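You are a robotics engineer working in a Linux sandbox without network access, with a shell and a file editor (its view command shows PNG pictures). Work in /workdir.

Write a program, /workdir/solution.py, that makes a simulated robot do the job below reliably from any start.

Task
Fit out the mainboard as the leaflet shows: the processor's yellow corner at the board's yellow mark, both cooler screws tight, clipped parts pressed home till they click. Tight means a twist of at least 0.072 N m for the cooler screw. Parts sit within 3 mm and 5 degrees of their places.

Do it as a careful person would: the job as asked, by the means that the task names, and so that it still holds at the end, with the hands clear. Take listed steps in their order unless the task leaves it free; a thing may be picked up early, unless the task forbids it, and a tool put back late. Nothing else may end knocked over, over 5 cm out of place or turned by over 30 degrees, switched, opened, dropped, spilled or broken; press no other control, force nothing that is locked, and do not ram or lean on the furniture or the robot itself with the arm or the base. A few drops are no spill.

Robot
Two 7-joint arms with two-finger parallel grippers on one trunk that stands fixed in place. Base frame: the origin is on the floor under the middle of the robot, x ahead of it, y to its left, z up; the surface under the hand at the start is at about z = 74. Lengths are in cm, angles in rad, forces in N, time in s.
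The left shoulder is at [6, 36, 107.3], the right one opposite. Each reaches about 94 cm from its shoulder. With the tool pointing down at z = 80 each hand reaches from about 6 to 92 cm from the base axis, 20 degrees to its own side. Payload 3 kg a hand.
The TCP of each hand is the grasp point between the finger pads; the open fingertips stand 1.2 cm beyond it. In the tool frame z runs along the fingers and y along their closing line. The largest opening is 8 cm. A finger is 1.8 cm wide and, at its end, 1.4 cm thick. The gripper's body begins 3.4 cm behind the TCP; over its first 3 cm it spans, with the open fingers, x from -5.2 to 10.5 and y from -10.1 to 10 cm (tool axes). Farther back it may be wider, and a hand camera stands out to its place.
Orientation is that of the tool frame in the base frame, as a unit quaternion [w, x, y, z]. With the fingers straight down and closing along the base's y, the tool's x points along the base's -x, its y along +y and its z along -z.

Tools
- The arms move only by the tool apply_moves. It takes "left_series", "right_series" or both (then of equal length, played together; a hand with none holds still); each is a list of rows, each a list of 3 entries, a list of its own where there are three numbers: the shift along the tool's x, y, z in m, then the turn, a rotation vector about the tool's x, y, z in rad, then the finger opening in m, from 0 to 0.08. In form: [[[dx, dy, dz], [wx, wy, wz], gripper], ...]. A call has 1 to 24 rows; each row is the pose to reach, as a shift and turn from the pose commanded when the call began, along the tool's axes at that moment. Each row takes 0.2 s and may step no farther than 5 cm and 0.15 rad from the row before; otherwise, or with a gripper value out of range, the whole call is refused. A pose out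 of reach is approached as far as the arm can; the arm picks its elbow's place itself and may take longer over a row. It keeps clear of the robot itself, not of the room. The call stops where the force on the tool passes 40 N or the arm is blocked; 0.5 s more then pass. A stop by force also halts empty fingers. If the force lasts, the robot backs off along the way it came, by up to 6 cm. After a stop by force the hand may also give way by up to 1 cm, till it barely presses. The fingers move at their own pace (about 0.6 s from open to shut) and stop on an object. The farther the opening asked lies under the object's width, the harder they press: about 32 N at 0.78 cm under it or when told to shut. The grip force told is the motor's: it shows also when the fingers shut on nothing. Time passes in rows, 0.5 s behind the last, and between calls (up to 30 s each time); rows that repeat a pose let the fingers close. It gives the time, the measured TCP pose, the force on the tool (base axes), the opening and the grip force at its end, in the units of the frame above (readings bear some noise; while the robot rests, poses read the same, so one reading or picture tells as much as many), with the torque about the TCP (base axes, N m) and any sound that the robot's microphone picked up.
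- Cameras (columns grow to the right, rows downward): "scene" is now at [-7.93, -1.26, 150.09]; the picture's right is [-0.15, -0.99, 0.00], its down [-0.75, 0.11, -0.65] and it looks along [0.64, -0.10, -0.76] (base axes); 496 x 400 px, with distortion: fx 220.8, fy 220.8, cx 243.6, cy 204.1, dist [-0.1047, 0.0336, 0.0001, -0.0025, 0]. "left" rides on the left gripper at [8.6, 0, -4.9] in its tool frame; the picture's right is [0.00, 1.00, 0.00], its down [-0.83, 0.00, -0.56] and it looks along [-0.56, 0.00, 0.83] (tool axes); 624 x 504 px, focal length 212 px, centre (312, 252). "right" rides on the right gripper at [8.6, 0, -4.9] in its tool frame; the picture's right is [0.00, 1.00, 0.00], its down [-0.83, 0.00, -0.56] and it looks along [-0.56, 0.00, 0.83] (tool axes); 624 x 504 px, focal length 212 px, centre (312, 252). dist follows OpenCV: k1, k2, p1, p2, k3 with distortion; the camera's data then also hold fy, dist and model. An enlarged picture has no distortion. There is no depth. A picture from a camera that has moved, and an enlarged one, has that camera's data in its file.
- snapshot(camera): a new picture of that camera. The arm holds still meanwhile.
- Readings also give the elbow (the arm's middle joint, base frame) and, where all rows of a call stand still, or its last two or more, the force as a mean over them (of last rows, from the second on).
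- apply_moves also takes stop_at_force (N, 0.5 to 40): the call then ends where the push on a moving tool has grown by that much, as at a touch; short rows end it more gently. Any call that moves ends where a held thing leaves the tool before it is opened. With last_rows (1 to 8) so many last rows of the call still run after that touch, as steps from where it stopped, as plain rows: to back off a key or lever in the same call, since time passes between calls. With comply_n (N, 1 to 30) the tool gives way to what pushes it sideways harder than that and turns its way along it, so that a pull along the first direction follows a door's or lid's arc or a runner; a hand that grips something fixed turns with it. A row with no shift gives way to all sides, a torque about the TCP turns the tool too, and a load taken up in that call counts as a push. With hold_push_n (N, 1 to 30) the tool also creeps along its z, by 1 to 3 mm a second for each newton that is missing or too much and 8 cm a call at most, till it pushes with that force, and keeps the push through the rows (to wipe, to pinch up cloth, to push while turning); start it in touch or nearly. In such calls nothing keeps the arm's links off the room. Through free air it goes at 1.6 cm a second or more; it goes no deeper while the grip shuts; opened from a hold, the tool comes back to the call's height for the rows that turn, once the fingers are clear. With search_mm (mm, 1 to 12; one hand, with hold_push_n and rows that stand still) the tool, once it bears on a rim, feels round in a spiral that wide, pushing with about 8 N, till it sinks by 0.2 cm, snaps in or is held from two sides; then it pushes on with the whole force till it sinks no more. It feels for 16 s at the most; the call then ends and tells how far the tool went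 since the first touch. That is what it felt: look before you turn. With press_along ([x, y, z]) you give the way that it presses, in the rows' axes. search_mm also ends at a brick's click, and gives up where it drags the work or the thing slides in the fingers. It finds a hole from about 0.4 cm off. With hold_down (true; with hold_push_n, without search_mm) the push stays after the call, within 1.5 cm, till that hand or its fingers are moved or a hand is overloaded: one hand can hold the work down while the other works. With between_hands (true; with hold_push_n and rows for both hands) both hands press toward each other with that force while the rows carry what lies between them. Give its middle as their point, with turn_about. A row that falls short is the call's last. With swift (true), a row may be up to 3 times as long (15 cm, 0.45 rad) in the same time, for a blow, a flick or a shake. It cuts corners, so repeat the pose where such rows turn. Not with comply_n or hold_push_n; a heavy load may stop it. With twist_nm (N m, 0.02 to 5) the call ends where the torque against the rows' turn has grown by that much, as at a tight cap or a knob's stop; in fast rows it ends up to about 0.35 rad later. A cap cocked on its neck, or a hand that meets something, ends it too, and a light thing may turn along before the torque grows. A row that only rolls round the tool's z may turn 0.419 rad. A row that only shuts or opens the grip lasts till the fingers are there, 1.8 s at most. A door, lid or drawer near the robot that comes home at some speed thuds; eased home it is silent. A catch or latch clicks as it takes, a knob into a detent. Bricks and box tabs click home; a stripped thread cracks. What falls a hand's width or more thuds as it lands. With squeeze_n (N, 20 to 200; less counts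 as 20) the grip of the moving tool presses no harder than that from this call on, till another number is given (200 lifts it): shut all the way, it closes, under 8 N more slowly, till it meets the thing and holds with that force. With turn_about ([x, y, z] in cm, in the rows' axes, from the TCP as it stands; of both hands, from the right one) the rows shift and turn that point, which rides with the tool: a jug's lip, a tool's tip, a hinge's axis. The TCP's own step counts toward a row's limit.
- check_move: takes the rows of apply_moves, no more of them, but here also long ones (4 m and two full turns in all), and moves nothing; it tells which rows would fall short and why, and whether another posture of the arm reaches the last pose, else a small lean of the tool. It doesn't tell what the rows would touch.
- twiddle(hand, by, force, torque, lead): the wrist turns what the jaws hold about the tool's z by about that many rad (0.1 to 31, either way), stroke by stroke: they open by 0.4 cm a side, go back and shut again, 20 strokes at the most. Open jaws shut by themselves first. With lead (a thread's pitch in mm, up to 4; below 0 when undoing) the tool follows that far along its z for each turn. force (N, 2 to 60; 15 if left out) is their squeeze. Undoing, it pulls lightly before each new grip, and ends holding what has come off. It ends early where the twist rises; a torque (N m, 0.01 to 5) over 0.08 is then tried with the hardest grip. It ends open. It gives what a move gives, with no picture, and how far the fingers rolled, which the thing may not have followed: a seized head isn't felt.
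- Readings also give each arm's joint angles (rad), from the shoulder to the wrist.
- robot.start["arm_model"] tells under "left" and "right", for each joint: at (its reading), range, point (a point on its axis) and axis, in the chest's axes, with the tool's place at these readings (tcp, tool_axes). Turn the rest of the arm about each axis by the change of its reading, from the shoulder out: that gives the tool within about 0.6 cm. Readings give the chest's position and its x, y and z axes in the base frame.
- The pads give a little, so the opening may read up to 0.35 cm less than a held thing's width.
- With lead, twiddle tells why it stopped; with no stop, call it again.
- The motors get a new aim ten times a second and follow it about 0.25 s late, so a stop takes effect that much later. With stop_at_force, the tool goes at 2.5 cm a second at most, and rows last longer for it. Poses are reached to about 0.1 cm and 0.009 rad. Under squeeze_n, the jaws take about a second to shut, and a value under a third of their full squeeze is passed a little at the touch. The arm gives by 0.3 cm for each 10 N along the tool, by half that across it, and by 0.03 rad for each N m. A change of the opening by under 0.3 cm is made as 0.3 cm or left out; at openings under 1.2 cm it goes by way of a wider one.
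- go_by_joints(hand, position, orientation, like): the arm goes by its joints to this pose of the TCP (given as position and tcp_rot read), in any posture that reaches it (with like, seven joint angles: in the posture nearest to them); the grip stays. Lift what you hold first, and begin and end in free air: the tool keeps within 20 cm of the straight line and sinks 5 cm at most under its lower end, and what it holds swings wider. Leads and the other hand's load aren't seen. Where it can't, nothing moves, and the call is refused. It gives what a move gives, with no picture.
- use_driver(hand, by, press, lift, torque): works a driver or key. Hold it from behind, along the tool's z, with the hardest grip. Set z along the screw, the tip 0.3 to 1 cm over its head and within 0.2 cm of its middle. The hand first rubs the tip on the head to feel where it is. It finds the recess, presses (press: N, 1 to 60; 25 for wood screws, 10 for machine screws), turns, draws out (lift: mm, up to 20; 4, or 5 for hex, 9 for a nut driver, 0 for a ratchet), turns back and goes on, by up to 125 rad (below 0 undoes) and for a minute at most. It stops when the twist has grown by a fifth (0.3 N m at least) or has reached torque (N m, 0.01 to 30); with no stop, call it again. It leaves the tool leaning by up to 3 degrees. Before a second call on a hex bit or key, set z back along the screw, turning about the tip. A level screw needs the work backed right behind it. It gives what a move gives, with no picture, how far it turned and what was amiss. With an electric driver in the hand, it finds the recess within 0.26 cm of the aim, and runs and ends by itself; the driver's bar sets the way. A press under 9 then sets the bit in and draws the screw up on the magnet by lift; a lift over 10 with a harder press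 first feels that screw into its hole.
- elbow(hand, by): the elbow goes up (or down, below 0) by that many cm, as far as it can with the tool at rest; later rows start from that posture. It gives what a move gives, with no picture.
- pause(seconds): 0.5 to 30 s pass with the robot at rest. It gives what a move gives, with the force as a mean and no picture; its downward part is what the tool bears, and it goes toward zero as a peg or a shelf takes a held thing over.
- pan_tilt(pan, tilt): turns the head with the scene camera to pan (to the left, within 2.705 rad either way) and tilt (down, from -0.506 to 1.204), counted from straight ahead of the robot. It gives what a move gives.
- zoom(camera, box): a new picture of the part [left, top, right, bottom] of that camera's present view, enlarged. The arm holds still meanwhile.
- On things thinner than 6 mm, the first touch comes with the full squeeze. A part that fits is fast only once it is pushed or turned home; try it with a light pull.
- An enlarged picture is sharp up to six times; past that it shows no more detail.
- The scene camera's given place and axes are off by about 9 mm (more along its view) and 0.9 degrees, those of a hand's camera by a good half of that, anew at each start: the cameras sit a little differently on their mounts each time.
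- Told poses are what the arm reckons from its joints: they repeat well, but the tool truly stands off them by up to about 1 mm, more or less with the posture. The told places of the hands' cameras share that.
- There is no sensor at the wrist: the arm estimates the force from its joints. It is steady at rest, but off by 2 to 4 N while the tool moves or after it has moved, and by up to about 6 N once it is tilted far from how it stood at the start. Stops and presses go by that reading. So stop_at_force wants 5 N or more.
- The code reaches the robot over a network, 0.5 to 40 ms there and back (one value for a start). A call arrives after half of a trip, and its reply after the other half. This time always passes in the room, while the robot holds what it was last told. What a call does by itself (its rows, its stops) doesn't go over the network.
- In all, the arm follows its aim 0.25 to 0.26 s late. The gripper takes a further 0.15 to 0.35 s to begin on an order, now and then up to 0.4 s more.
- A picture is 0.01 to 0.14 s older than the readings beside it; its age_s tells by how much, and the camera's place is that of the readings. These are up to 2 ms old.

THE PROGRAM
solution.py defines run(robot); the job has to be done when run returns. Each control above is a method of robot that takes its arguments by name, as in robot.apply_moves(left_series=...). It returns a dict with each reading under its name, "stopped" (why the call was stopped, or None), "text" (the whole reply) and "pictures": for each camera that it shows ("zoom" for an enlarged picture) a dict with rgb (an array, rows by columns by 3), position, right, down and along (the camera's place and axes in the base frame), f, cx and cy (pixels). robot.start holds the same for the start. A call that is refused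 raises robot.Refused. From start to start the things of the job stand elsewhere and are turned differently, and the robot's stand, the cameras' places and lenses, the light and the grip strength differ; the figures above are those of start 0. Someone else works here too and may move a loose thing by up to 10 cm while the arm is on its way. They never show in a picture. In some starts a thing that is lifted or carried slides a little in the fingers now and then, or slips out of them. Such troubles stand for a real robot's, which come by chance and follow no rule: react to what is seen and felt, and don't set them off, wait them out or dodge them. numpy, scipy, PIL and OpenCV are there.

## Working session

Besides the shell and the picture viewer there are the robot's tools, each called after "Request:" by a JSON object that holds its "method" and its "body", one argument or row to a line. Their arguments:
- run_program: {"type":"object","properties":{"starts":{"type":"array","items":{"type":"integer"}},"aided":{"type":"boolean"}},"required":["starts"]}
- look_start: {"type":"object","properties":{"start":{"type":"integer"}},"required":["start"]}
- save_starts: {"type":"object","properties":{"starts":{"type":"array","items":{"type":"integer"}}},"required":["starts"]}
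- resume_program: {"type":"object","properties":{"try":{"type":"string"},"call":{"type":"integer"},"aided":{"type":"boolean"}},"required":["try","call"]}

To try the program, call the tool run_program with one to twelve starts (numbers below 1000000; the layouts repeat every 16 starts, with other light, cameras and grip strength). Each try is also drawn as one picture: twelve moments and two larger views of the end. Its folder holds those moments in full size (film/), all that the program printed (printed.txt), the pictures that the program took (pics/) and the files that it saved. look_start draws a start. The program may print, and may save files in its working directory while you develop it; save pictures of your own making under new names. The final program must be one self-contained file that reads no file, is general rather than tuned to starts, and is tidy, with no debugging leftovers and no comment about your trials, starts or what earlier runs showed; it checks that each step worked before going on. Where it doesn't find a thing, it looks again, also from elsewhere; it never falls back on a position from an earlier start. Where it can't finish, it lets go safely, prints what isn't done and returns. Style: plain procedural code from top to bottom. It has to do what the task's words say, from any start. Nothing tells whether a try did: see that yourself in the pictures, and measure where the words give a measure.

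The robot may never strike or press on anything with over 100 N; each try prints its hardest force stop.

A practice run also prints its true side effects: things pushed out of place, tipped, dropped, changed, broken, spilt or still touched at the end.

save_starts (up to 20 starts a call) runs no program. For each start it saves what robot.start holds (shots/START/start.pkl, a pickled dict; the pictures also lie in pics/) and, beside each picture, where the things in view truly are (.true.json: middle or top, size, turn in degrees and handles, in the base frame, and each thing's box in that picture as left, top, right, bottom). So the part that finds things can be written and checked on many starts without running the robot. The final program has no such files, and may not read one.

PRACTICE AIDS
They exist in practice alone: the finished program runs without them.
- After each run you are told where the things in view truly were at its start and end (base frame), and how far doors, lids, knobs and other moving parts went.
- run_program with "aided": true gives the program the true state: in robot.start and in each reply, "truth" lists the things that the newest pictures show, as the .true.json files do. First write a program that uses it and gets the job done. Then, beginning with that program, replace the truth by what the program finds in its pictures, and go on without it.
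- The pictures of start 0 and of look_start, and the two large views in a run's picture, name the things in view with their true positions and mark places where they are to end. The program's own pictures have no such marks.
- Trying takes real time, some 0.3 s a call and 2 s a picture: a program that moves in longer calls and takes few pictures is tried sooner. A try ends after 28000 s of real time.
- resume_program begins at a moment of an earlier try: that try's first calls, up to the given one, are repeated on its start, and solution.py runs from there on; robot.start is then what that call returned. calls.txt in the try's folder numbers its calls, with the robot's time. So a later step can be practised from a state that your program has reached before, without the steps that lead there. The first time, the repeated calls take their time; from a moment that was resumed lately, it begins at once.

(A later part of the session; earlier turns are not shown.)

```bash
cd /workdir && cat src/d_see.py src/e_look.py
```

```text
# ---------------------------------------------------------------- pictures

def as_view(hand, picture):
    return SimpleNamespace(hand=hand, tool=tool(hand), width=width(hand), rgb=picture["rgb"], f=picture["f"],
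                           centre=np.array([picture["cx"], picture["cy"]]), maps=[],
                           open=np.ones(picture["rgb"].shape[:2], np.uint8))


def camera(view):
    """The camera's pose; its z looks ahead."""
    return view.tool @ S.mount[view.hand]


def pixels(view, local):
    """The pixels of points that are given in the camera's frame."""
    return view.centre + view.f * local[..., :2] / np.maximum(local[..., 2:], 0.5)


def project(view, points):
    return pixels(view, apply(inverse(camera(view)), points))


def in_picture(view, spots, margin=0):
    return ((spots >= margin) & (spots < np.array(view.rgb.shape[1::-1]) - margin)).all(-1)


def on_level(view, spots, z):
    """Where the pixels' rays meet the height z."""
    eye = camera(view)
    rays = np.append((spots - view.centre) / view.f, np.ones(spots.shape[:-1] + (1,)), -1) @ eye[:3, :3].T
    return eye[:3, 3] + rays * ((z - eye[2, 3]) / np.minimum(rays[..., 2], -0.05))[..., None]


def sharpness(view, point):
    """Pixels to a cm at this point."""
    return view.f / max(apply(inverse(camera(view)), point)[2], 3)


def step_up(value, edge, softness):
    return np.clip((value - edge) / softness + 0.5, 0, 1)


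def colour_maps(view):
    """A pyramid of maps: how much each pixel looks like each of the COLOURS, and its edge's direction."""
    if not view.maps:
        image = cv2.GaussianBlur(view.rgb.astype(np.float32), (0, 0), 0.8) * S.balance[view.hand]
        red, green, blue = cv2.split(image)
        a, b, value = red - (green + blue) / 2, (green - blue) * 0.866, image.max(2)
        saturation, hue = np.hypot(a, b) / (value + 10), np.degrees(np.arctan2(b, a))
        plain = 1 - step_up(saturation, 0.2, 0.12)
        value = value / np.percentile(value[plain >= np.percentile(plain, 70)], 65)
        across, down = cv2.Sobel(image, -1, 1, 0) / 8, cv2.Sobel(image, -1, 0, 1) / 8
        slope = np.sqrt((across ** 2 + down ** 2).mean(2)) + 1e-3
        weight = slope / (slope ** 2 + 9) / np.sqrt(slope ** 2 + 9)
        maps = [(1 - step_up(np.abs((hue - h + 180) % 360 - 180), 9 if abs(h) < 50 else 20, 8))
                * step_up(saturation, 0.22, 0.14) for h in HUES.values()]
        for name in ("orange", "gold"):
            maps[COLOURS.index(name)] *= step_up(saturation, 0.45, 0.15)
        for name in ("brown", "wood"):
            maps[COLOURS.index(name)] *= 1 - step_up(saturation, 0.55, 0.15)
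        maps += [plain * (1 - step_up(value, 0.68, 0.3)), plain * step_up(value, 1.17, 0.25),
                 plain * step_up(value, 1.12, 0.25), 0.5 * plain,
                 plain * step_up(cv2.GaussianBlur(slope, (0, 0), 2), 2.5, 3),
                 weight * (across ** 2 - down ** 2).mean(2), weight * 2 * (across * down).mean(2)]
        level = np.dstack(maps).astype(np.float32)
        for k in range(6):
            scaled = level.copy()
            scaled[..., -2:] /= np.linalg.norm(level[..., -2:], axis=2, keepdims=True) + 0.7 / 1.6 ** k
            view.maps.append(scaled.astype(np.float16))
            level = cv2.pyrDown(level)
    return view.maps


def cells(image, spots):
    spots = spots.astype(int)
    return spots[..., 1].clip(0, image.shape[0] - 1), spots[..., 0].clip(0, image.shape[1] - 1)


def look_up(view, level, spots, channel):
    maps = colour_maps(view)[level]
    return maps[(*cells(maps, spots / 2 ** level + 0.5 * (level > 0)), channel)] * view.open[cells(view.open, spots)]


def likeness(name, views, poses, blur):
    """How well the thing's colours and edges agree with the pictures in each of the poses, from 0 to 2."""
    model = model_of(name)
    sums = np.zeros((len(poses), 4))
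    for view in views:
        local = inverse(camera(view)) @ poses
        middles = local[:, :3, :3] @ model.middle + local[:, :3, 3]
        reach = model.radius * view.f / np.maximum(middles[:, 2:], 3)
        shown = in_picture(view, pixels(view, middles), -0.5 * reach) & (middles[:, 2] > 3)
        if not shown.any():
            continue
        level = int(np.clip(np.round(np.log2(blur * view.f / np.median(middles[shown, 2]))), 0, 5))
        sights = (np.einsum("ni,nij->nj", -middles, local[:, :3, :3]) @ SIGHTS.T).argmax(1)
        for sight in np.unique(sights[shown]):
            these = np.flatnonzero(shown & (sights == sight))
            axes, origin = local[these, :3, :3].transpose(0, 2, 1), local[these, None, :3, 3]
            edges, faces = (points[:70 if len(poses) > 3000 else None] for points in model.sketch[sight])
            spots = pixels(view, model.face[faces] @ axes + origin)
            seen = in_picture(view, spots)
            sums[these, 0] += (look_up(view, level, spots, model.colour[faces]) * seen).sum(1) / max(len(faces), 1)
            sums[these, 1] += seen.sum(1) / max(len(faces), 1)
            points = model.edge[edges] @ axes + origin
            spots = pixels(view, points)
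            u, v = np.moveaxis(pixels(view, points + 0.01 * model.tangent[edges] @ axes) - spots, -1, 0)
            seen = in_picture(view, spots)
            agree = (v * v - u * u) * look_up(view, level, spots, -2) - 2 * u * v * look_up(view, level, spots, -1)
            sums[these, 2] += (agree / (u * u + v * v + 1e-9) * seen).mean(1)
            sums[these, 3] += seen.mean(1)
    return sums[:, 0] / np.maximum(sums[:, 1], 0.8) + sums[:, 2] / np.maximum(sums[:, 3], 0.8)


LEVEL = np.array([1, 1, 0, 0, 0, 1])  # the freedom of a thing that rests on the table
FREE = np.ones(6)


def jiggled(name, poses, count, blur, freedom, axes=np.eye(4)):
    """For each pose, itself and others near it, moved along and about the given axes."""
    model = model_of(name)
    steps = S.random.normal(size=(len(poses), count, 6)) * freedom * np.repeat([blur, 1.3 * blur / model.radius], 3)
    steps[:, 0] = 0
    turns = Rotation.from_rotvec(steps[..., 3:].reshape(-1, 3) @ axes[:3, :3].T).as_matrix()
    result = np.repeat(poses[:, None], count, 1)
    middles = result[..., :3, :3] @ model.middle + result[..., :3, 3] + steps[..., :3] @ axes[:3, :3].T
    result[..., :3, :3] = turns.reshape(len(poses), count, 3, 3) @ result[..., :3, :3]
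    result[..., :3, 3] = middles - result[..., :3, :3] @ model.middle
    return result


def best_distinct(name, poses, scores, count, gap):
    """The indices of the best poses that differ from each other."""
    model = model_of(name)
    marks = (model.middle + np.diag(model.half)) @ poses[:, :3, :3].transpose(0, 2, 1) + poses[:, None, :3, 3]
    left, chosen = np.argsort(-scores)[:2000], []
    while len(left) and len(chosen) < count:
        chosen.append(left[0])
        left = left[np.linalg.norm(marks[left] - marks[left[0]], axis=2).max(1) > gap]
    return chosen


def climb(name, views, poses, blurs, freedom=LEVEL, axes=np.eye(4), count=24):
    """Improves the best of the guessed poses at ever finer blur; gives poses and scores, best first."""
    scores = likeness(name, views, poses, blurs[0])
    for blur in blurs:
        poses = poses[best_distinct(name, poses, scores, count, 2.5 * blur)]
        for scale in (1, 0.7, 0.5, 0.35):
            near = jiggled(name, poses, 6 + 6 * int(np.count_nonzero(freedom)), blur * scale, freedom, axes)
            scores = likeness(name, views, near.reshape(-1, 4, 4), blur).reshape(near.shape[:2])
            poses, scores = near[np.arange(len(near)), scores.argmax(1)], scores.max(1)
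        count = max(4, count // 2)
    order = best_distinct(name, poses, scores, count, 2.5 * blurs[-1])
    return poses[order], scores[order]


def guesses(name, views, postures, count, wanted):
    """Random poses that put a coloured point of the thing on a pixel of that colour.

    The postures are poses at the origin. wanted tells for points on the table whether to look there.
    """
    model = model_of(name)
    poses = []
    for colour in np.unique(model.colour):
        spots = []
        for view in views:
            weights = colour_maps(view)[1][..., colour] * view.open[::2, ::2]
            rows_, columns = np.nonzero(weights > 0.4)
            spots.append(np.column_stack([columns, rows_]) * 2.0 + 0.5)
        spots = [s[wanted(on_level(view, s, TABLE + 1))] for view, s in zip(views, spots)]
        share = count / len(np.unique(model.colour)) / max(1, sum(map(len, spots)))
        for view, found in zip(views, spots):
            number = int(share * len(found))
            if number:
                yaws = np.tile(np.eye(4), (number, 1, 1))
                yaws[:, :3, :3] = Rotation.from_euler("z", S.random.uniform(0, 2 * np.pi, (number, 1))).as_matrix()
                turned = yaws @ np.array(postures)[S.random.integers(len(postures), size=number)]
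                points = S.random.choice(model.face[model.colour == colour], number)
                points = np.einsum("nij,nj->ni", turned[:, :3, :3], points) + turned[:, :3, 3]
                turned[:, :2, 3] += (on_level(view, S.random.choice(found, number), points[:, 2]) - points)[:, :2]
                poses.append(turned)
    return np.concatenate(poses) if poses else np.zeros((0, 4, 4))


def find_edges(image, spots, normals, reach):
    """The offset of the nearest clear edge along each normal, in pixels, and its contrast."""
    offsets = np.arange(-reach - 1, reach + 1.01, 0.5)
    profile = 0
    for sideways in (-1.5, 0, 1.5):
        grid = (spots + sideways * normals[:, ::-1] * [1, -1])[:, None] + offsets[:, None] * normals[:, None] - 0.5
        profile = profile + cv2.remap(image, grid.astype(np.float32), None, cv2.INTER_LINEAR,
                                      borderMode=cv2.BORDER_REPLICATE) / 3
    slope = np.linalg.norm(profile[:, 2:] - profile[:, :-2], axis=-1)
    before, middle, after = slope[:, :-2], slope[:, 1:-1], slope[:, 2:]
    peaks = middle * (middle >= before) * (middle > after)
    best = np.arange(len(spots)), (np.sqrt(peaks) * np.exp(-1.4 * (offsets[2:-2] / reach) ** 2)).argmax(1)
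    bend = np.minimum(before - 2 * middle + after, -1e-6)
    return offsets[2:-2][best[1]] + np.clip(0.25 * (before - after) / bend, -0.5, 0.5)[best], peaks[best]


def placed(boxes, pose):
    return pose @ boxes[0], boxes[1]


def joined(*groups):
    return np.concatenate([g[0] for g in groups]), np.concatenate([g[1] for g in groups])


def fingers_in(view):
    poses, halves = hand_boxes(view.width)
    return view.tool @ poses[:6], halves[:6]


def refine(name, views, pose, prior, spread, pivot, others=None, reach=0.15):
    """Fits the thing's edges to the pictures. Gives the pose and the share of its edges that were found.

    The pose may leave the prior by about the spread, along and about the pivot's axes.
    """
    model = model_of(name)
    images = [cv2.GaussianBlur(view.rgb.astype(np.float32), (0, 0), 0.8) for view in views]
    seen = []
    for view in views:
        eye = camera(view)[:3, 3]
        chosen = np.flatnonzero(visible_edges(model, apply(inverse(pose), eye), model.cores))
        points = apply(pose, model.edge[chosen])
        clear = in_picture(view, project(view, points), 6) & (points[:, 2] > TABLE - 0.1)
        hiding = fingers_in(view)
        seen.append(chosen[clear & ~covered(points, eye, joined(hiding, others) if others else hiding)])
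    if sum(map(len, seen)) < 20:
        return pose, 0.0
    for stage in reach * np.array([1, 0.7, 0.5, 0.35, 0.25, 0.25]):
        slopes, misses, weights, limits = [], [], [], []
        for view, image, chosen in zip(views, images, seen):
            if len(chosen) == 0:
                continue
            points = apply(pose, model.edge[chosen])
            spots = project(view, points)
            along = unit(project(view, apply(pose, model.edge[chosen] + 0.01 * model.tangent[chosen])) - spots)
            normals = along[:, ::-1] * [1, -1]
            scale = sharpness(view, points.mean(0))
            span = np.ceil(max(2.5, stage * scale) * 2) / 2
            offsets, contrast = find_edges(image, spots, normals, span)
            slope = np.column_stack([((project(view, points + 0.001 * axis) - spots) * normals).sum(1) * 1000
                                     for axis in pivot[:3, :3].T])
            slopes.append(np.hstack([slope, np.cross(apply(inverse(pivot), points), slope)]))
            misses.append(offsets)
            weights.append(np.minimum(contrast / 10, 1) * (contrast > 2.2))
            limits.append(np.tile([span / 4, max(1.2, 0.025 * scale)], (len(chosen), 1)))
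        slopes, misses, weights, limits = map(np.concatenate, (slopes, misses, weights, limits))
        away = inverse(pivot) @ pose @ inverse(prior) @ pivot
        away = np.append(away[:3, 3], rotation_vector(away))
        firmness = np.diag(max(10, len(misses) / 25) / np.square(spread))
        step = np.zeros(6)
        for _ in range(8):
            weighted = slopes.T * weights / (1 + ((misses - slopes @ step) / limits[:, 0]) ** 2)
            step = np.linalg.solve(weighted @ slopes + firmness, weighted @ misses - firmness @ away)
        pose = pivot @ nudge(step) @ inverse(pivot) @ pose
    return pose, float(np.mean((np.abs(misses - slopes @ step) < limits[:, 1]) & (weights > 0)))


# ---------------------------------------------------------------- the board's dots

def gold_dots(view, board):
    """The pixels of small yellow spots."""
    red, green, blue = cv2.split(view.rgb.astype(np.float32))
    yellow = (red + green) / 2 - blue
    size = max(0.058 * sharpness(view, on_level(view, np.array(view.rgb.shape[1::-1]) / 2, board[2, 3])), 0.9)
    peak = cv2.GaussianBlur(yellow, (0, 0), size) - cv2.GaussianBlur(yellow, (0, 0), 2.2 * size)
    v, u = np.nonzero((peak == cv2.dilate(peak, np.ones((int(2 * size) * 2 + 1,) * 2))) & (peak > 3))
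    inner = in_picture(view, np.column_stack([u, v]), 3 * size + 2)
    u, v = u[inner], v[inner]
    du, dv = (peak[v, u + 1] - peak[v, u - 1]) / 2, (peak[v + 1, u] - peak[v - 1, u]) / 2
    uu, vv = peak[v, u + 1] + peak[v, u - 1] - 2 * peak[v, u], peak[v + 1, u] + peak[v - 1, u] - 2 * peak[v, u]
    uv = (peak[v + 1, u + 1] + peak[v - 1, u - 1] - peak[v + 1, u - 1] - peak[v - 1, u + 1]) / 4
    bend = uu * vv - uv * uv
    spots = np.column_stack([u - (vv * du - uv * dv) / (bend + 1e-9), v - (uu * dv - uv * du) / (bend + 1e-9)])
    return spots[bend > 0.15 * (uu + vv) ** 2] + 0.5


def match_dots(view, board, doubt):
    """Pairs the picture's dots with the board's, if the board is within doubt cm of this pose.

    Gives the board's pose as this picture shows it, and the paired dots and pixels; or None.
    """
    spots = gold_dots(view, board)
    found = apply(inverse(board), on_level(view, spots, board[2, 3]))[:, :2]
    spots, found = (a[(np.abs(found) < 12 + doubt).all(1)] for a in (spots, found))
    if len(spots) < 7:
        return None
    best, middle, bins = 0, found.mean(0), np.arange(-doubt, doubt + 0.05, 0.05)
    for scale in 1 + 0.01 * np.arange(-int(3 * doubt), int(3 * doubt) + 1):
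        for angle in 0.7 * np.arange(-int(3 * doubt), int(3 * doubt) + 1):
            moved = middle + scale * (found - middle) @ turn("z", angle)[:2, :2].T
            offsets = (DOTS[None, :, :2] - moved[:, None]).reshape(-1, 2)
            votes = np.histogram2d(*offsets[(np.abs(offsets) < doubt).all(1)].T, bins=[bins, bins])[0]
            votes = cv2.GaussianBlur(votes, (0, 0), 1.2, borderType=cv2.BORDER_CONSTANT)
            if votes.max() > best:
                best, aligned = votes.max(), moved + bins[list(np.unravel_index(votes.argmax(), votes.shape))] + 0.025
    if not best:
        return None
    gaps, nearest = cKDTree(DOTS[:, :2]).query(aligned)
    paired, six = gaps < 0.15, np.zeros(6)
    pivot, scale = board @ shift(*middle), sharpness(view, apply(board, [*middle, 0]))
    spread = doubt * np.array([0.5, 0.5, 0.3, 0.006, 0.006, 0.02])

    def moved_board(six):
        return pivot @ nudge(six) @ inverse(pivot) @ board

    def misses(six):
        seen = project(view, apply(moved_board(six), DOTS[nearest[paired]]))
        return np.append((seen - spots[paired]) / (0.01 * scale), six / spread)

    for gate in (0.1, 0.06, 0.04):
        if paired.sum() < 7:
            return None
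        six = least_squares(misses, six, loss="soft_l1", x_scale=spread).x
        gaps, nearest = cKDTree(project(view, apply(moved_board(six), DOTS))).query(spots)
        paired = gaps < gate * scale
    if paired.sum() < max(7, 0.25 * len(spots)):
        return None
    return moved_board(six), DOTS[nearest[paired]], spots[paired]


def calibrate(matches, board):
    """Finds how each camera sits on its hand from the dots in several views. Gives the board's pose."""
    spread = np.concatenate([[0.7] * 3, [0.015] * 3] * 2 + [[3, 3, 0.05, 0.0005, 0.0005, 0.2]]
                            + [[0.025] * 3 + [0.001] * 3] * len(matches))

    def misses(unknown):
        sixes = unknown.reshape(-1, 6)
        result = [unknown / spread]
        for (view, dots, spots), slack in zip(matches, sixes[3:]):
            eye = camera(view) @ nudge(sixes[HANDS.index(view.hand)]) @ nudge(slack)
            result.append((pixels(view, apply(inverse(eye) @ board @ nudge(sixes[2]), dots)) - spots).ravel() / 0.4)
        return np.concatenate(result)

    sixes = least_squares(misses, 0 * spread, x_scale=spread).x.reshape(-1, 6)
    S.mount = {hand: S.mount[hand] @ nudge(six) for hand, six in zip(HANDS, sixes)}
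    return board @ nudge(sixes[2])

# ---------------------------------------------------------------- looking

def photograph(hand, target, half):
    """An enlarged picture that shows half cm all round the target."""
    rest()
    plain = S.plain[hand]
    size = np.array(plain.rgb.shape[1::-1])
    local = apply(inverse(tool(hand) @ S.mount[hand]), target)
    span = size * np.clip(half * plain.f * np.linalg.norm(local) / max(local[2], 1) ** 2 / size[1], 1 / 14, 0.499)
    middle = np.clip(pixels(plain, local), span, size - span)
    reply = call("zoom", camera=hand, box=np.round(np.append(middle - span, middle + span)).astype(int).tolist())
    return as_view(hand, reply["pictures"]["zoom"])


def view_pose(hand, target, distance, yaw, lean, ahead):
    """The tool's pose whose camera sees the target from this distance, ahead degrees off the tool's z."""
    rotation = turn("z", yaw) @ turn("y", -lean) @ DOWN
    eye = target - distance * apply(rotation @ turn("y", -ahead), [0, 0, 1])
    return shift(*(eye - apply(rotation, S.mount[hand][:3, 3]))) @ rotation


def go_and_look(hand, target, distance, half, around=0, lean=0):
    """Looks at the target from a place that is in reach, turned by about around degrees from the usual one."""
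    options = [(abs(more) / 40 + abs(leaning - lean) / 20 + abs(ahead - 18) / 18 + 4 * (farther - 1),
                view_pose(hand, target, distance * farther, outward(hand, target) + around + more, leaning, ahead))
               for more in (0, -25, 25, -50, 50, -80, 80) for leaning in {lean, 0, 15, 30}
               for ahead in (4, 18, 32) for farther in (1, 1.3, 1.7)]
    poses = np.array([pose for _, pose in sorted(options, key=lambda option: option[0])])
    angles, room = postures(hand, poses)
    fine = (room > 0.15) & (gaps(poses, carried(hand), obstacles()) > 2) & (arm_gaps(hand, angles) > 1)
    for pose in poses[fine][:4]:
        try:
            travel(hand, pose)
            return photograph(hand, target, half)
        except Trouble:
            continue
    raise Trouble(f"the {hand} camera cannot be brought near")


def start_up(robot):
    S.robot, S.reading, S.models, S.things = robot, robot.start, {}, {}
    S.random = np.random.default_rng(0)
    S.arms, S.chest = robot.start["arm_model"], shift(*robot.start["chest position"])
    S.chest[:3, :3] = np.transpose(robot.start["chest axes"])
    S.opening, S.held = dict.fromkeys(HANDS, 8.0), dict.fromkeys(HANDS)
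    S.aim, S.resting, S.mount = {hand: tool(hand) for hand in HANDS}, True, {}
    S.balance = {hand: np.ones(3, np.float32) for hand in HANDS}
    S.plain = {hand: as_view(hand, robot.start["pictures"][hand]) for hand in HANDS}
    for hand in HANDS:
        picture = robot.start["pictures"][hand]
        told = shift(*picture["position"])
        told[:3, :3] = Rotation.from_matrix(np.transpose([picture[k] for k in ("right", "down", "along")])).as_matrix()
        S.mount[hand] = inverse(tool(hand)) @ told
```

```bash
cd /workdir && cat src/f_find.py
```

```text
# ---------------------------------------------------------------- finding the things

UPRIGHT_CARD = shift(z=TABLE + 0.6)
POSTURES = {  # how each thing may rest, apart from its place and its turn about the vertical
    "board": [shift(z=TABLE + 1.6)],
    "leaflet": [shift(z=TABLE + 0.4) @ turn("y", 30)],
    "processor": [shift(z=TABLE + 1.5)],
    "driver": [shift(z=TABLE + 0.65)],
    "screw": [shift(z=TABLE + 0.17) @ turn("y", 75)],
    "memory": [UPRIGHT_CARD],
    "network card": [UPRIGHT_CARD],
    "video card": [UPRIGHT_CARD] + [shift(z=TABLE + 0.4 + 1.9 * np.sin(np.radians(abs(lean)))) @ turn("x", lean)
                                    for lean in (25, 50, 70, 90, 90, 90)],
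}
ON_TABLE = {"screw": POSTURES["screw"], "video card": [shift(z=TABLE + 1.97) @ turn("x", 90)], "memory": [],
            "network card": []}  # how a thing is laid on the bare table, if not upright
IN_HOLDER = {"memory 1": flat(-1, -10.4, 0.6, -90), "memory 2": flat(-1, -6, 0.6, -90),
             "network card": shift(-1.4, 0.64, 0.6), "video card": shift(-2.4, 8.66, 0.6)}
IN_STAND = shift(4.2, 0, 0.65)


def middle_of(name):
    return apply(S.things[name], model_of(name).middle)


def balance_white(views):
    """Takes the table for grey."""
    for hand in HANDS:
        colours = np.concatenate([view.rgb[::6, ::6].reshape(-1, 3) for view in views if view.hand == hand]) + 1.0
        S.balance[hand] = (1 / np.median(colours / colours.mean(1, keepdims=True), 0)).astype(np.float32)


def table_edge(views):
    """The x at which the table begins."""
    xs = np.arange(15, 60, 0.25)
    points = np.stack(np.broadcast_arrays(xs[:, None], np.arange(-55, 56, 2), TABLE), -1)
    rises = []
    for view in views:
        near, far = (project(view, points + [dx, 0, 0]) for dx in (-1.5, 1.5))
        grey = np.log(view.rgb.mean(2) + 5)
        rise = grey[cells(grey, far)] - grey[cells(grey, near)]
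        rises.append(np.where(in_picture(view, near) & in_picture(view, far), rise.clip(-0.3, 0.3), np.nan))
    rises = np.hstack(rises)
    return xs[(np.nansum(rises, 1) / (np.isfinite(rises).sum(1) + 10)).argmax()]


def blanked(views, names):
    """The views with the floor, the fingers and the named things wiped out."""
    signs = np.array([(x, y, z) for x in (-1, 1) for y in (-1, 1) for z in (-1, 1)])
    copies = []
    for view in views:
        spots = np.stack(np.meshgrid(*map(np.arange, view.rgb.shape[1::-1])), -1)[::4, ::4]
        mask = (on_level(view, spots, TABLE)[..., 0] > S.table_edge - 1).astype(np.uint8)
        mask = cv2.resize(mask, view.rgb.shape[1::-1])
        for pose, half in zip(*joined(fingers_in(view), *map(boxes_of, names))):
            corners = project(view, apply(pose, signs * (half + 0.15))).clip(-5000, 5000)
            cv2.fillConvexPoly(mask, cv2.convexHull(corners.astype(np.int32)), 0)
        copies.append(SimpleNamespace(**{**vars(view), "open": mask}))
    return copies


def blurs_for(name, views, point, coarsest):
    finest = max(0.8 / max(sharpness(view, point) for view in views), 0.012 * model_of(name).radius)
    return np.geomspace(max(coarsest, finest), finest, 4)


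def search(name, views, near=(60, 0), within_=100.0, count=24):
    """Looks for a thing near a point. Gives poses and scores, best first."""
    def wanted(points):
        return np.hypot(*(points[:, :2] - near[:2]).T) < within_

    model = model_of(name)
    poses = guesses(name, views, POSTURES.get(name.rstrip(" 12"), [shift(z=TABLE)]), 6000, wanted)
    if name == "leaflet":
        poses = poses[poses[:, 1, 1] > 0.7]  # it faces the robot
    if not len(poses):
        return poses, np.zeros(0)
    blurs = blurs_for(name, views, poses[:, :3, 3].mean(0), 0.14 * model.radius)
    return climb(name, views, poses, blurs, count=count)


def known(*left_out):
    return [name for name in S.things if name not in left_out and name not in [h[0] for h in S.held.values() if h]]


def find_holder(views):
    """Finds the card holder by the memory sticks in it, and takes the cards to stand in their places."""
    sticks = search("memory", blanked(views, known()), count=64)[0]
    poses = np.concatenate([sticks @ inverse(IN_HOLDER[name]) for name in ("memory 1", "memory 2")])
    scores = likeness("holder", views, poses, 0.3)
    for name in ("memory 1", "memory 2"):
        scores += likeness(name, views, poses @ IN_HOLDER[name], 0.3)
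    S.things["holder"] = climb("holder", views, poses[[scores.argmax()]], [0.2, 0.1])[0][0]
    for name in ("memory 1", "memory 2", "network card"):
        S.things[name] = S.things["holder"] @ IN_HOLDER[name]


def specks(views):
    """The places of small things that lie on the bare table, the clearest first."""
    found = []
    for view in blanked(views, known()):
        grey = np.log(cv2.GaussianBlur(view.rgb.astype(np.float32).mean(2), (0, 0), 0.8) + 8)
        rough = np.abs(grey - cv2.GaussianBlur(grey, (0, 0), 3)).clip(0, 0.15)
        speck = (cv2.GaussianBlur(rough, (0, 0), 4) - 1.7 * cv2.GaussianBlur(rough * view.open, (0, 0), 12))
        speck *= cv2.erode(view.open, np.ones((9, 9)), borderValue=0)
        v, u = np.nonzero((speck == cv2.dilate(speck, np.ones((15, 15)))) & (speck > 0.004))
        found += zip(speck[v, u], on_level(view, np.column_stack([u, v]), TABLE + 0.4))
    places = []
    for _, place in sorted(found, key=lambda pair: -pair[0]):
        if all(np.linalg.norm(place - other) > 1.5 for other in places):
            places.append(place)
    return places


def take_stock(views):
    """Gives each thing the place where it most likely is."""
    for name in ("stand", "holder", "leaflet", "video card", "block", "rest", "frame", "low sink", "tall sink",
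                 "drive sink", "chipset sink", "fan", "cooler"):
        if name == "holder":
            find_holder(views)
            continue
        region = {"video card": lambda: (middle_of("holder"), 28),
                  "leaflet": lambda: (middle_of("board") + [35, 0, 0], 28)}.get(name, tuple)()
        poses, scores = search(name, blanked(views, known(name, "holder" if name == "video card" else "")), *region)
        print(name, np.round(scores[:3], 2), show(poses[0]))  #dbg
        if len(poses):
            S.things[name] = poses[0]
        if name == "stand":
            S.things["driver"] = S.things[name] @ IN_STAND
    S.things["processor"] = raised(S.things["rest"], 1.5)


def survey():
    """Pictures of the whole table from high up."""
    views = []
    for hand, y, xs in (("right", -40, (32, 50, 66)), ("left", 36, (32, 50, 66)), ("left", 0, (66, 50, 32))):
        for x in xs:
            move(hand, shift(x + 8.6, y, 108) @ turn("y", -15 if x > 60 else 0) @ DOWN)
            views.append(as_view(hand, call("zoom", camera=hand, box=[156, 30, 468, 282])["pictures"]["zoom"]))
            keep("survey", views[-1])  #dbg
    return views


def find_board_and_mounts(board):
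    """Looks at the board from several sides with each camera."""
    matches = []
    for hand in HANDS[::-1]:
        for around, lean in ((0, 0), (-60, 20), (-120, 0), (-30, -25)):
            view = go_and_look(hand, board[:3, 3], 20, 8, around * side_of(hand), lean)
            match = match_dots(view, board, 1.5)
            print(hand, around, lean, match and (show(match[0]), len(match[1])), joints(hand))  #dbg
            keep("board", view)  #dbg
            if match:
                matches.append((view, *match[1:]))
    return calibrate(matches, board)


def prepare():
    views = survey()
    balance_white(views)
    S.table_edge = table_edge(views)
    S.things["board"] = search("board", blanked(views, []))[0][0]
    take_stock(views)
    S.things = {"board": find_board_and_mounts(S.things["board"])}
    take_stock(views)
    S.survey = views


def fit(name, views, pose, doubt, freedom=LEVEL):
    """Fits a thing that is within about doubt cm of the pose to close views. Gives its pose and its match."""
    model = model_of(name)
    blurs = blurs_for(name, views, apply(pose, model.middle), doubt)
    pose = climb(name, views, jiggled(name, pose[None], 300, doubt, freedom)[0], blurs, freedom, count=8)[0][0]
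    spread = np.where(freedom, np.repeat([0.5, 0.5 / model.radius], 3), [0.02, 0.02, 0.04, 0.002, 0.002, 0.002])
    others = obstacles(name, "holder") if S.things else None
    return refine(name, views, pose, pose, spread, shift(*apply(pose, model.middle)), others, 3 * blurs[-1])
```

```bash
cd /workdir && cat src/g_plan.py; cat /tmp/src_old/g_hold.py
```

```text
# ---------------------------------------------------------------- planning

def from_above(cost, yaw, span, x, y, tips, top):
    """Grasps (cost, pose, width) with the fingertips at the height tips, upright and leaning."""
    result = []
    for lean in np.radians([0, -12, 12, -24, 24, -36, 36, -48, 48]):
        depth = top - tips
        corner = (1.2 * np.sin(lean) - 0.9 * np.cos(lean) * np.sign(lean)) * max(1 - depth / 1.8, 0)
        corner *= min(1, 0.9 * abs(np.tan(lean)) / depth)  # a shallow grasp is made with the pad's lower corner
        pose = shift(-corner, 0, tips + 1.2 * np.cos(lean) + 0.9 * abs(np.sin(lean))) @ spin([0, -lean, 0]) @ DOWN
        result.append((cost + 8 * lean ** 2 + abs(lean), flat(x, y, 0, yaw) @ pose, span))
    return result


def seen_from(frame, grasps):
    return [(cost, frame @ pose, span) for cost, pose, span in grasps]


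def part(seat, ways, entry, home, grasps, clips=True):
    """A part: its seat on the board, in how many ways it fits there, how far above the seat it may first
    meet something, under which height it has found its way in, and how it can be held."""
    grasps = [(cost, pose @ turn("z", roll), span) for cost, pose, span in grasps for roll in (0, 180)]
    costs, poses, spans = map(np.array, zip(*grasps))
    return SimpleNamespace(seats=np.array([flat(*seat, 360 * k / ways) for k in range(ways)]), entry=entry,
                           home=home, clips=clips, costs=costs, grasps=poses, spans=spans)


SCREW_LYING = inverse(POSTURES["screw"][0]) @ shift(z=TABLE)
SCREW_GRASPS = (
    [(abs(lean) / 15 + 0.3 * abs(x), shift(z=1.17) @ turn("y", lean) @ shift(x, 0, 0.95) @ DOWN, 0.9)
     for lean in (0, -10, 10, -20, 20) for x in (0, -0.45, 0.45) if x * lean <= 0]
    + [(0, SCREW_LYING @ shift(-0.22, 0, 1.28) @ DOWN, 0.45)]
    + seen_from(SCREW_LYING, from_above(1, 0, 0.9, 1.13, 0, 0.08, 0.8)))
VIDEO_GRASPS = (
    [grasp for x in (0.3, -1.3) for grasp in from_above(abs(x), 0, 2.01, x, -0.925, 4.1, 6.33)]
    + [grasp for x, bottom in ((7.4, 0.54), (-3.1, 0)) for grasp in seen_from(
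        turn("x", -90), from_above(0, 0, 6.33 - bottom, x, -(6.33 + bottom) / 2, -1.1, 0.9))]
    + seen_from(turn("x", 90), from_above(0, 0, 5.28, 7.4, 3.46, 0.4, 1.93)))
MEMORY_GRASPS = from_above(0, 90, 0.62, 0, 0, 1.9, 3.45)
PARTS = {  # in the leaflet's order
    "processor": part((-1.4, 4, 0.3), 1, 0.3, 0.13, from_above(0, 0, 3.15, 0, 0, 0.17, 0.44)
                      + from_above(0.3, 90, 3.15, 0, 0, 0.17, 0.44), clips=False),
    "frame": part((-1.4, 4, 0), 4, 0.75, 0.18, from_above(0, 0, 5.78, 0, 0, 0.2, 0.7)
                  + from_above(0, 90, 5.78, 0, 0, 0.2, 0.7), clips=False),
    "low sink": part((-1.4, 8.8, 0.14), 2, 0.75, 0.4, from_above(0, 0, 1.6, 0, 0, 0.75, 1.5)
                     + from_above(3, 90, 4.8, 0, 0, 0.8, 1.5)),
    "tall sink": part((-8.6, 4.4, 0.14), 2, 0.75, 0.4, from_above(0, 0, 4.6, 0, 0, 1.0, 2.2)
                      + from_above(1, 90, 2.2, 0, 0, 0.7, 2.2)),
    "drive sink": part((-3.6, -1.4, 0.14), 2, 0.75, 0.4, from_above(0, 0, 2.2, 0, 0, 0.64, 1)
                       + from_above(3, 90, 6, 0, 0, 0.45, 1)),
    "chipset sink": part((8, -6.8, 0.14), 2, 0.75, 0.4, from_above(0, 0, 3.6, 0, 0, 0.25, 1.2)
                         + from_above(0.5, 0, 3.6, 0, 0, 0.66, 1.2) + from_above(3, 90, 2.6, 0, 0, 0.45, 1.2)),
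    "cooler": part((-1.4, 4, 0.74), 2, 0.95, 0.25, from_above(0, 0, 5.8, 0, 0, 1.3, 3)
                   + from_above(2, 90, 5.8, 0, 0, 1.4, 3), clips=False),
    "screw 1": part((3.3, 4, 0.82), 24, 0.55, 0.25, SCREW_GRASPS, clips=False),
    "screw 2": part((-6.1, 4, 0.82), 24, 0.55, 0.25, SCREW_GRASPS, clips=False),
    "fan": part((-1.4, 4, 3.74), 4, 0.6, 0.35, from_above(0, 0, 6, 0, 0, 0.25, 1.5)
                + from_above(0, 90, 6, 0, 0, 0.25, 1.5)),
    "memory 1": part((6.6, 2.8, 0.19), 1, 0.6, 0.37, MEMORY_GRASPS),
    "memory 2": part((9, 2.8, 0.19), 1, 0.6, 0.37, MEMORY_GRASPS),
    "network card": part((-6.35, -8.8, 0.15), 1, 0.6, 0.37, from_above(0, 0, 0.76, 0.3, -0.3, 3.2, 5)),
    "video card": part((-3.2, -4.4, 0.15), 1, 0.6, 0.37, VIDEO_GRASPS),
}
SCREWS = ("screw 1", "screw 2")
DRIVER = part((0, 0, 0), 1, 7, 0.5, from_above(0, 90, 4.2, 0, 0, 18.2, 21.7) + from_above(1, 0, 4.2, 0, 0, 18.2, 21.7))


def hand_gaps(poses, openings, others, floor=TABLE):
    """The least gap to the others of the hand at each pose with each opening, and on its way in."""
    least = np.zeros(len(poses))
    for opening in np.unique(openings):
        these = openings == opening
        least[these] = np.minimum(*(gaps(poses[these] @ shift(z=-back), hand_boxes(opening), others, floor)
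                                    for back in (0, 1.5)))
    return least


def strain(hand, poses, openings, others, rise=3.5):
    """How awkward each pose is for the hand, which also has to rise from it; infinite where it cannot."""
    costs = np.full(len(poses), np.inf)
    gap = hand_gaps(poses, openings, others)
    fine = np.flatnonzero(gap > 0.03)
    if len(fine):
        angles, room = postures(hand, poses[fine])
        room = np.minimum(room, postures(hand, raised(poses[fine], rise))[1])
        gap = np.minimum.reduce([gap[fine], arm_gaps(hand, angles) + 0.5,
                                 hand_gaps(raised(poses[fine], 1.5), openings[fine], others)])
        costs[fine] = np.where(np.minimum(room, gap) > 0.03, 0.12 / room.clip(0.03) + 0.1 / gap.clip(0.03), np.inf)
    return costs


def easiest(hand, places, grasps, openings, others, rise=3.5):
    """For each grasp, the least strain with the thing at one of the places, and that place."""
    poses = (np.asarray(places)[:, None] @ grasps).reshape(-1, 4, 4)
    table = strain(hand, poses, np.tile(openings, len(places)), others, rise).reshape(len(places), -1)
    return table.min(0), np.asarray(places)[table.argmin(0)]


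def grasp_costs(name, kind):
    """The costs of the grasps; infinite where the gripper's body would touch the thing."""
    poses, halves = hand_boxes(8)
    return np.where(gaps(kind.grasps, (poses[6:], halves[6:]), model_of(name).boxes, -np.inf) > 0.15, kind.costs, np.inf)


def seat_costs(name, hand):
    """The cost of each grasp for seating the part with this hand."""
    kind = PARTS[name]
    return grasp_costs(name, kind) + easiest(hand, S.things["board"] @ kind.seats, kind.grasps, kind.spans + 0.4,
                                             obstacles(name))[0]


def meeting(name, giver, given, taken):
    """A low pose of the part in free air where the one hand can hold it so and the other take it so; or None."""
    down, across = unit(given[:3, 2] + taken[:3, 2]), unit(taken[:3, 2] - given[:3, 2]) * side_of(giver)
    level = np.eye(4)
    level[:3, :3] = np.cross(down, across), across, -down
    level = level @ shift(*-(given[:3, 3] + taken[:3, 3]) / 2)
    poses = np.array([flat(x, y, z, yaw) @ turn("y", lean) @ level for x in (42, 52, 62) for y in (-24, -12, 0, 12, 24)
                      for z in (79, 83, 88, 94) for yaw in (0, -30, 30) for lean in (0, -20)])
    others = obstacles(name)
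    costs = np.where(gaps(poses, model_of(name).boxes, others) > 2, (poses @ given)[:, 2, 3] / 10, np.inf)
    costs += 1.0 * (np.abs(apply(inverse(S.things["board"]), (poses @ given)[:, :3, 3])[:, :2]) < 15).all(1)
    for hand, grasp in ((giver, given), (other_hand(giver), taken)):
        fine = np.flatnonzero(np.isfinite(costs) & (gaps(poses @ grasp, hand_boxes(8), others) > 1.5))
        if not len(fine):
            return None
        angles, room = postures(hand, poses[fine] @ grasp)
        room = np.minimum(room, postures(hand, poses[fine] @ grasp @ shift(z=-7))[1])
        more = np.full(len(poses), np.inf)
        more[fine] = np.where((room > 0.2) & (arm_gaps(hand, angles) > 1), 0.5 / room.clip(0.2), np.inf)
        costs += more
    return poses[costs.argmin()] if np.isfinite(costs.min()) else None


def plan_handover(name, giver, given, span, costs):
    """How the other hand, whose grasps have these costs, takes the part: (cost, grasp, width, meeting pose)."""
    kind = PARTS[name]
    gap = hand_gaps(kind.grasps, kind.spans + 0.7, placed(hand_boxes(span + 0.5), given), -np.inf)
    costs = np.where(gap > 0.05, costs + 0.1 / gap.clip(0.05), np.inf)
    for k in np.argsort(costs)[:min(3, np.isfinite(costs).sum())]:
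        pose = meeting(name, giver, given, kind.grasps[k])
        if pose is not None:
            return costs[k], kind.grasps[k], kind.spans[k], pose
    return None


def free_spots(name):
    """Poses at which the thing could lie on the bare table, the handiest first."""
    model = model_of(name)
    places = [shift(x, y) for x in np.arange(S.table_edge + model.radius + 3, 70, 3) for y in range(-48, 49, 3)]
    room = (shift(z=TABLE + 2)[None], np.array([[model.radius + 2.5] * 2 + [1]]))
    places = [place for place, gap in zip(places, gaps(places, room, obstacles(name))) if gap > 0]
    places.sort(key=lambda place: max(np.linalg.norm(place[:3, 3] + [0, 0, 107] - shoulder(hand)) for hand in HANDS))
    chosen = []
    for place in places:
        if len(chosen) < 4 and all(np.linalg.norm(place - other) > 7 for other in chosen):
            chosen.append(place)
    lying = ON_TABLE.get(name.rstrip(" 12"), [shift(z=TABLE)])
    return [place @ turn("z", yaw) @ shift(*-apply(pose, model.middle)[:2]) @ pose
            for place in chosen for yaw in range(0, 360, 45) for pose in lying]


def plan_pick(name, shifted):
    """How to pick the part up: the hand, its pose, the width, and whether the part is only to be laid nearer.

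    That is done where there is no other way, or, unless the part was shifted before, only an awkward one.
    """
    kind, pose = PARTS[name], S.things[name]
    standing = name in SCREWS and pose[2, 2] > 0.9
    starts = [pose @ turn("z", yaw) for yaw in (range(0, 360, 30) if standing else [0])]
    seating, picks = {hand: seat_costs(name, hand) for hand in HANDS}, []
    for hand in HANDS:
        costs, places = easiest(hand, starts, kind.grasps, kind.spans + 0.7, obstacles(name))
        costs += grasp_costs(name, kind)
        picks += [(costs[k], hand, places[k] @ kind.grasps[k], k) for k in np.flatnonzero(np.isfinite(costs))]
    picks.sort(key=lambda pick: pick[0])
    ways = [(cost + seating[hand][k] - kind.costs[k], hand, goal, kind.spans[k], False) for cost, hand, goal, k in picks]
    if min([way[0] for way in ways], default=0) == np.inf:
        for cost, hand, goal, k in picks[:24]:
            over = plan_handover(name, hand, kind.grasps[k], kind.spans[k], seating[other_hand(hand)])
            if over:
                ways.append((cost + over[0] - 3, hand, goal, kind.spans[k], False))
                break
    if min([way[0] for way in ways], default=0) > (1e9 if shifted else 6):
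        spots = free_spots(name)
        for cost, hand, goal, k in picks[:8] if spots else []:
            if np.isfinite(easiest(hand, spots, kind.grasps[[k]], kind.spans[[k]] + 0.5, obstacles(name))[0][0]):
                ways.append((0, hand, goal, kind.spans[k], True))
                break
    best = min(ways, key=lambda way: way[0], default=(np.inf,))
    print("plan", name, len(picks), [round(float(w[0]), 1) for w in sorted(ways, key=lambda w: w[0])[:3]],  #dbg
          best[0] < np.inf and (best[1], six(inverse(pose) @ best[2] @ DOWN), *best[3:]))  #dbg
    if best[0] == np.inf:
        raise Trouble(f"no hand can take the {name}")
    return best[1:]


def plan_driver():
    """How to pick the driver up so that it reaches both screws: the hand and its pose."""
    best, others = (np.inf,), obstacles("driver")
    for hand in HANDS:
        costs = grasp_costs("driver", DRIVER) + easiest(hand, [S.things["driver"]], DRIVER.grasps, DRIVER.spans + 1.6,
                                                        others, rise=8)[0]
        for name in SCREWS:
            heads = S.things["board"] @ PARTS[name].seats[::2] @ shift(z=1)
            costs += easiest(hand, heads, DRIVER.grasps, DRIVER.spans, others)[0]
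        if costs.min() < best[0]:
            best = costs.min(), hand, S.things["driver"] @ DRIVER.grasps[costs.argmin()]
    print("plan driver", best[:2], best[0] < np.inf and six(inverse(S.things["driver"]) @ best[2] @ DOWN))  #dbg
    if best[0] == np.inf:
        raise Trouble("no hand can bring the driver to the screws")
    return best[1:]

# ---------------------------------------------------------------- taking hold

def part(seat, ways, entry, holds, push=0):
    """A part's seat on the board, in how many ways it fits there, how far above the seat it first meets
    something, and how it is held: (cost, turn, width, x, y, height of the fingertips)."""
    return SimpleNamespace(seat=shift(*seat), ways=ways, entry=entry, holds=holds, push=push)


PARTS = {
    "processor": part((-1.4, 4, 0.3), 1, 0.3, [(0, 0, 3.15, 0, 0, 0.17), (1, 90, 3.15, 0, 0, 0.17)]),
    "frame": part((-1.4, 4, 0), 4, 0.75, [(0, 0, 5.78, 0, 0, 0.2), (0, 90, 5.78, 0, 0, 0.2)]),
    "low sink": part((-1.4, 8.8, 0.14), 2, 0.75, [(0, 0, 1.6, 0, 0, 0.75), (3, 90, 4.8, 0, 0, 0.8)]),
    "tall sink": part((-8.6, 4.4, 0.14), 2, 0.75, [(0, 0, 4.6, 0, 0, 1.0), (1, 90, 2.2, 0, 0, 0.7)]),
    "drive sink": part((-3.6, -1.4, 0.14), 2, 0.75, [(0, 0, 2.2, 0, 0, 0.64), (3, 90, 6, 0, 0, 0.45)]),
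    "chipset sink": part((8, -6.8, 0.14), 2, 0.75, [(0, 0, 3.6, 0, 0, 0.25), (0.5, 0, 3.6, 0, 0, 0.66), (3, 90, 2.6, 0, 0, 0.45)]),
    "cooler": part((-1.4, 4, 0.74), 2, 0.95, [(0, 0, 5.8, 0, 0, 1.3), (2, 90, 5.8, 0, 0, 1.4)]),
    "fan": part((-1.4, 4, 3.74), 4, 0.6, [(0, 0, 6, 0, 0, 0.25), (0, 90, 6, 0, 0, 0.25)]),
    "memory 1": part((6.6, 2.8, 0.15), 1, 0.6, [(0, 90, 0.62, 0, 0, 1.9)]),
    "memory 2": part((9, 2.8, 0.15), 1, 0.6, [(0, 90, 0.62, 0, 0, 1.9)]),
    "network card": part((-6.35, -8.8, 0.15), 1, 0.6, [(0, 0, 0.76, 0.3, -0.3, 3.2)]),
    "video card": part((-3.2, -4.4, 0.15), 1, 0.6, [(0, 0, 2.01, 0.5, -0.925, 4)]),
}


def grasps(name):
    """All ways to hold the part: costs, the tool's poses in the part's frame, and widths."""
    result = []
    for cost, yaw, span, x, y, tips in PARTS[name].holds:
        depth = 2 * model_of(name).half[2] - tips
        for lean in np.radians([0, -12, 12, -24, 24, -36, 36, -48, 48]):
            corner = (1.2 * np.sin(lean) - 0.9 * np.cos(lean) * np.sign(lean)) * max(1 - depth / 1.8, 0)
            corner *= min(1, 0.9 * abs(np.tan(lean)) / depth)
            pose = shift(-corner, 0, tips + 1.2 * np.cos(lean) + 0.9 * abs(np.sin(lean))) @ spin([0, -lean, 0]) @ DOWN
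            result += [(cost + 8 * lean ** 2 + abs(lean), flat(x, y, 0, yaw + more) @ pose, span) for more in (0, 180)]
    return map(np.array, zip(*result))


def strain(hand, poses, openings, others):
    """How awkward it is for the hand to come down to each pose with these openings; infinite where it cannot."""
    angles, room = postures(hand, poses)
    room = np.minimum(room, postures(hand, raised(poses, 3))[1])
    costs = np.where(room > 0.03, 0.12 / np.maximum(room, 0.03), np.inf)
    for opening in np.unique(openings[np.isfinite(costs)]):
        these = np.isfinite(costs) & (openings == opening)
        gap = np.min([gaps(raised(poses[these], rise), hand_boxes(opening), others) for rise in (0, 2)], 0)
        gap = np.minimum(gap, arm_gaps(hand, angles[these]) + 0.5)
        costs[these] += np.where(gap > 0.03, 0.1 / np.maximum(gap, 0.03), np.inf)
    return costs


def seats(name):
    return [PARTS[name].seat @ turn("z", 360 * k / PARTS[name].ways) for k in range(PARTS[name].ways)]


def plan(name, pose, goals, hands=HANDS):
    """The best way to take the part from this pose to one of the goals: (cost, hand, grasp, width, goal's index)."""
    costs, poses, spans = grasps(name)
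    others, best = obstacles(name), (np.inf,)
    for hand in hands:
        taking = costs + strain(hand, pose @ poses, spans + 0.7, others)
        fine = np.flatnonzero(np.isfinite(taking))
        for index, goal in enumerate(goals if len(fine) else []):
            total = taking[fine] + strain(hand, goal @ poses[fine], spans[fine] + 0.4, others)
            k = fine[total.argmin()]
            if total.min() < best[0]:
                best = total.min(), hand, poses[k], spans[k], index
    return best


def yellow_corner(view, pose):
    """Turns the processor's pose so that the yellow corner is at its -x, -y."""
    image = cv2.GaussianBlur(view.rgb.astype(np.float32), (0, 0), 2) * S.balance[view.hand]
    poses = [pose @ turn("z", 90 * k) for k in range(4)]
    red, green, blue = image[cells(image, project(view, [apply(p, [-1.25, -1.25, 0.44]) for p in poses]))].T
    yellow = (np.minimum(red, green) - blue) / (red + 10)
    return poses[yellow.argmax()] if yellow.max() > np.sort(yellow)[-2] + 0.15 else None


def inspect(hand, name):
    """Measures a thing from near by."""
    model = model_of(name)
    view = go_and_look(hand, middle_of(name), 11 + model.radius, 1.2 * model.radius + 1)
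    pose, match = fit(name, [view], S.things[name], 0.3)
    keep(name, view, pose=pose)  #dbg
    if name == "processor":
        pose = yellow_corner(view, pose)
    print("inspect", name, show(S.things[name]), show(pose), round(match, 2))  #dbg
    S.things[name] = pose


def in_hand(hand, view, spread):
    """Measures how the held thing sits in the fingers. Gives its match."""
    name, grip = S.held[hand]
    pose = view.tool @ grip
    pose, match = refine(name, [view], pose, pose, np.array(spread), view.tool @ shift(z=0.6), reach=0.15)
    keep("held", view, pose=pose, name=name)  #dbg
    print("in hand", name, six(inverse(view.tool) @ pose @ inverse(grip)), round(match, 2))  #dbg
    S.held[hand] = name, inverse(view.tool) @ pose
    return match


def held_middle(hand):
    name, grip = S.held[hand]
    return apply(tool(hand) @ grip, model_of(name).middle)


def pick(hand, name, grasp, span):
    model = model_of(name)
    set_fingers(hand, span + 0.8)
    above = model.half[2] * 2 - (grasp[2, 3] - 1.2) + 0.8
    travel(hand, raised(S.things[name] @ grasp, above))
    view = photograph(hand, middle_of(name), 1.2 * model.radius)
    pose, match = fit(name, [view], S.things[name], 0.15)
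    keep(name, view, pose=pose)  #dbg
    print("hover", name, six(inverse(S.things[name]) @ pose), round(match, 2))  #dbg
    S.things[name] = pose
    settle(hand, raised(pose @ grasp, above - 0.4))
    reply = move(hand, pose @ grasp, 0.4, stop_at_force=8)
    print("down", six(inverse(pose @ grasp) @ tool(hand)), reply["stopped"])  #dbg
    settle(hand, pose @ grasp, 0.06)
    reply = set_fingers(hand, 0)
    print("shut", brief(reply))  #dbg
    S.held[hand] = name, inverse(tool(hand)) @ pose
    reply = move(hand, raised(tool(hand), 3), 1)
    print("lift", brief(reply))  #dbg
    in_hand(hand, photograph(hand, held_middle(hand), 1.1 * model.radius), [0.1, 0.1, 0.1, 0.02, 0.03, 0.02])


def align(hand, seat, height):
    """Brings the held part this far above its seat, going by one picture of both at a time."""
    name = S.held[hand][0]
    model = model_of(name)
    travel(hand, raised(S.things["board"] @ seat @ inverse(S.held[hand][1]), height + 0.6))
    for _ in range(1):
        in_hand(hand, photograph(hand, held_middle(hand), 1.1 * model.radius), [0.1, 0.1, 0.1, 0.02, 0.03, 0.02])
        view = photograph(hand, apply(S.things["board"], seat[:3, 3] * [0.8, 0.8, 0]), 6)
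        match = match_dots(view, S.things["board"], 0.3)
        keep("dots", view)  #dbg
        print("dots", match and (six(inverse(S.things["board"]) @ match[0]), len(match[1])))  #dbg
        board = match[0] if match else S.things["board"]
        goal = raised(board @ seat @ inverse(S.held[hand][1]), height)
        print("off", six(inverse(board @ seat) @ tool(hand) @ S.held[hand][1]))  #dbg
        settle(hand, goal)
        print("now", six(inverse(board @ seat) @ tool(hand) @ S.held[hand][1]))  #dbg
    return board
```

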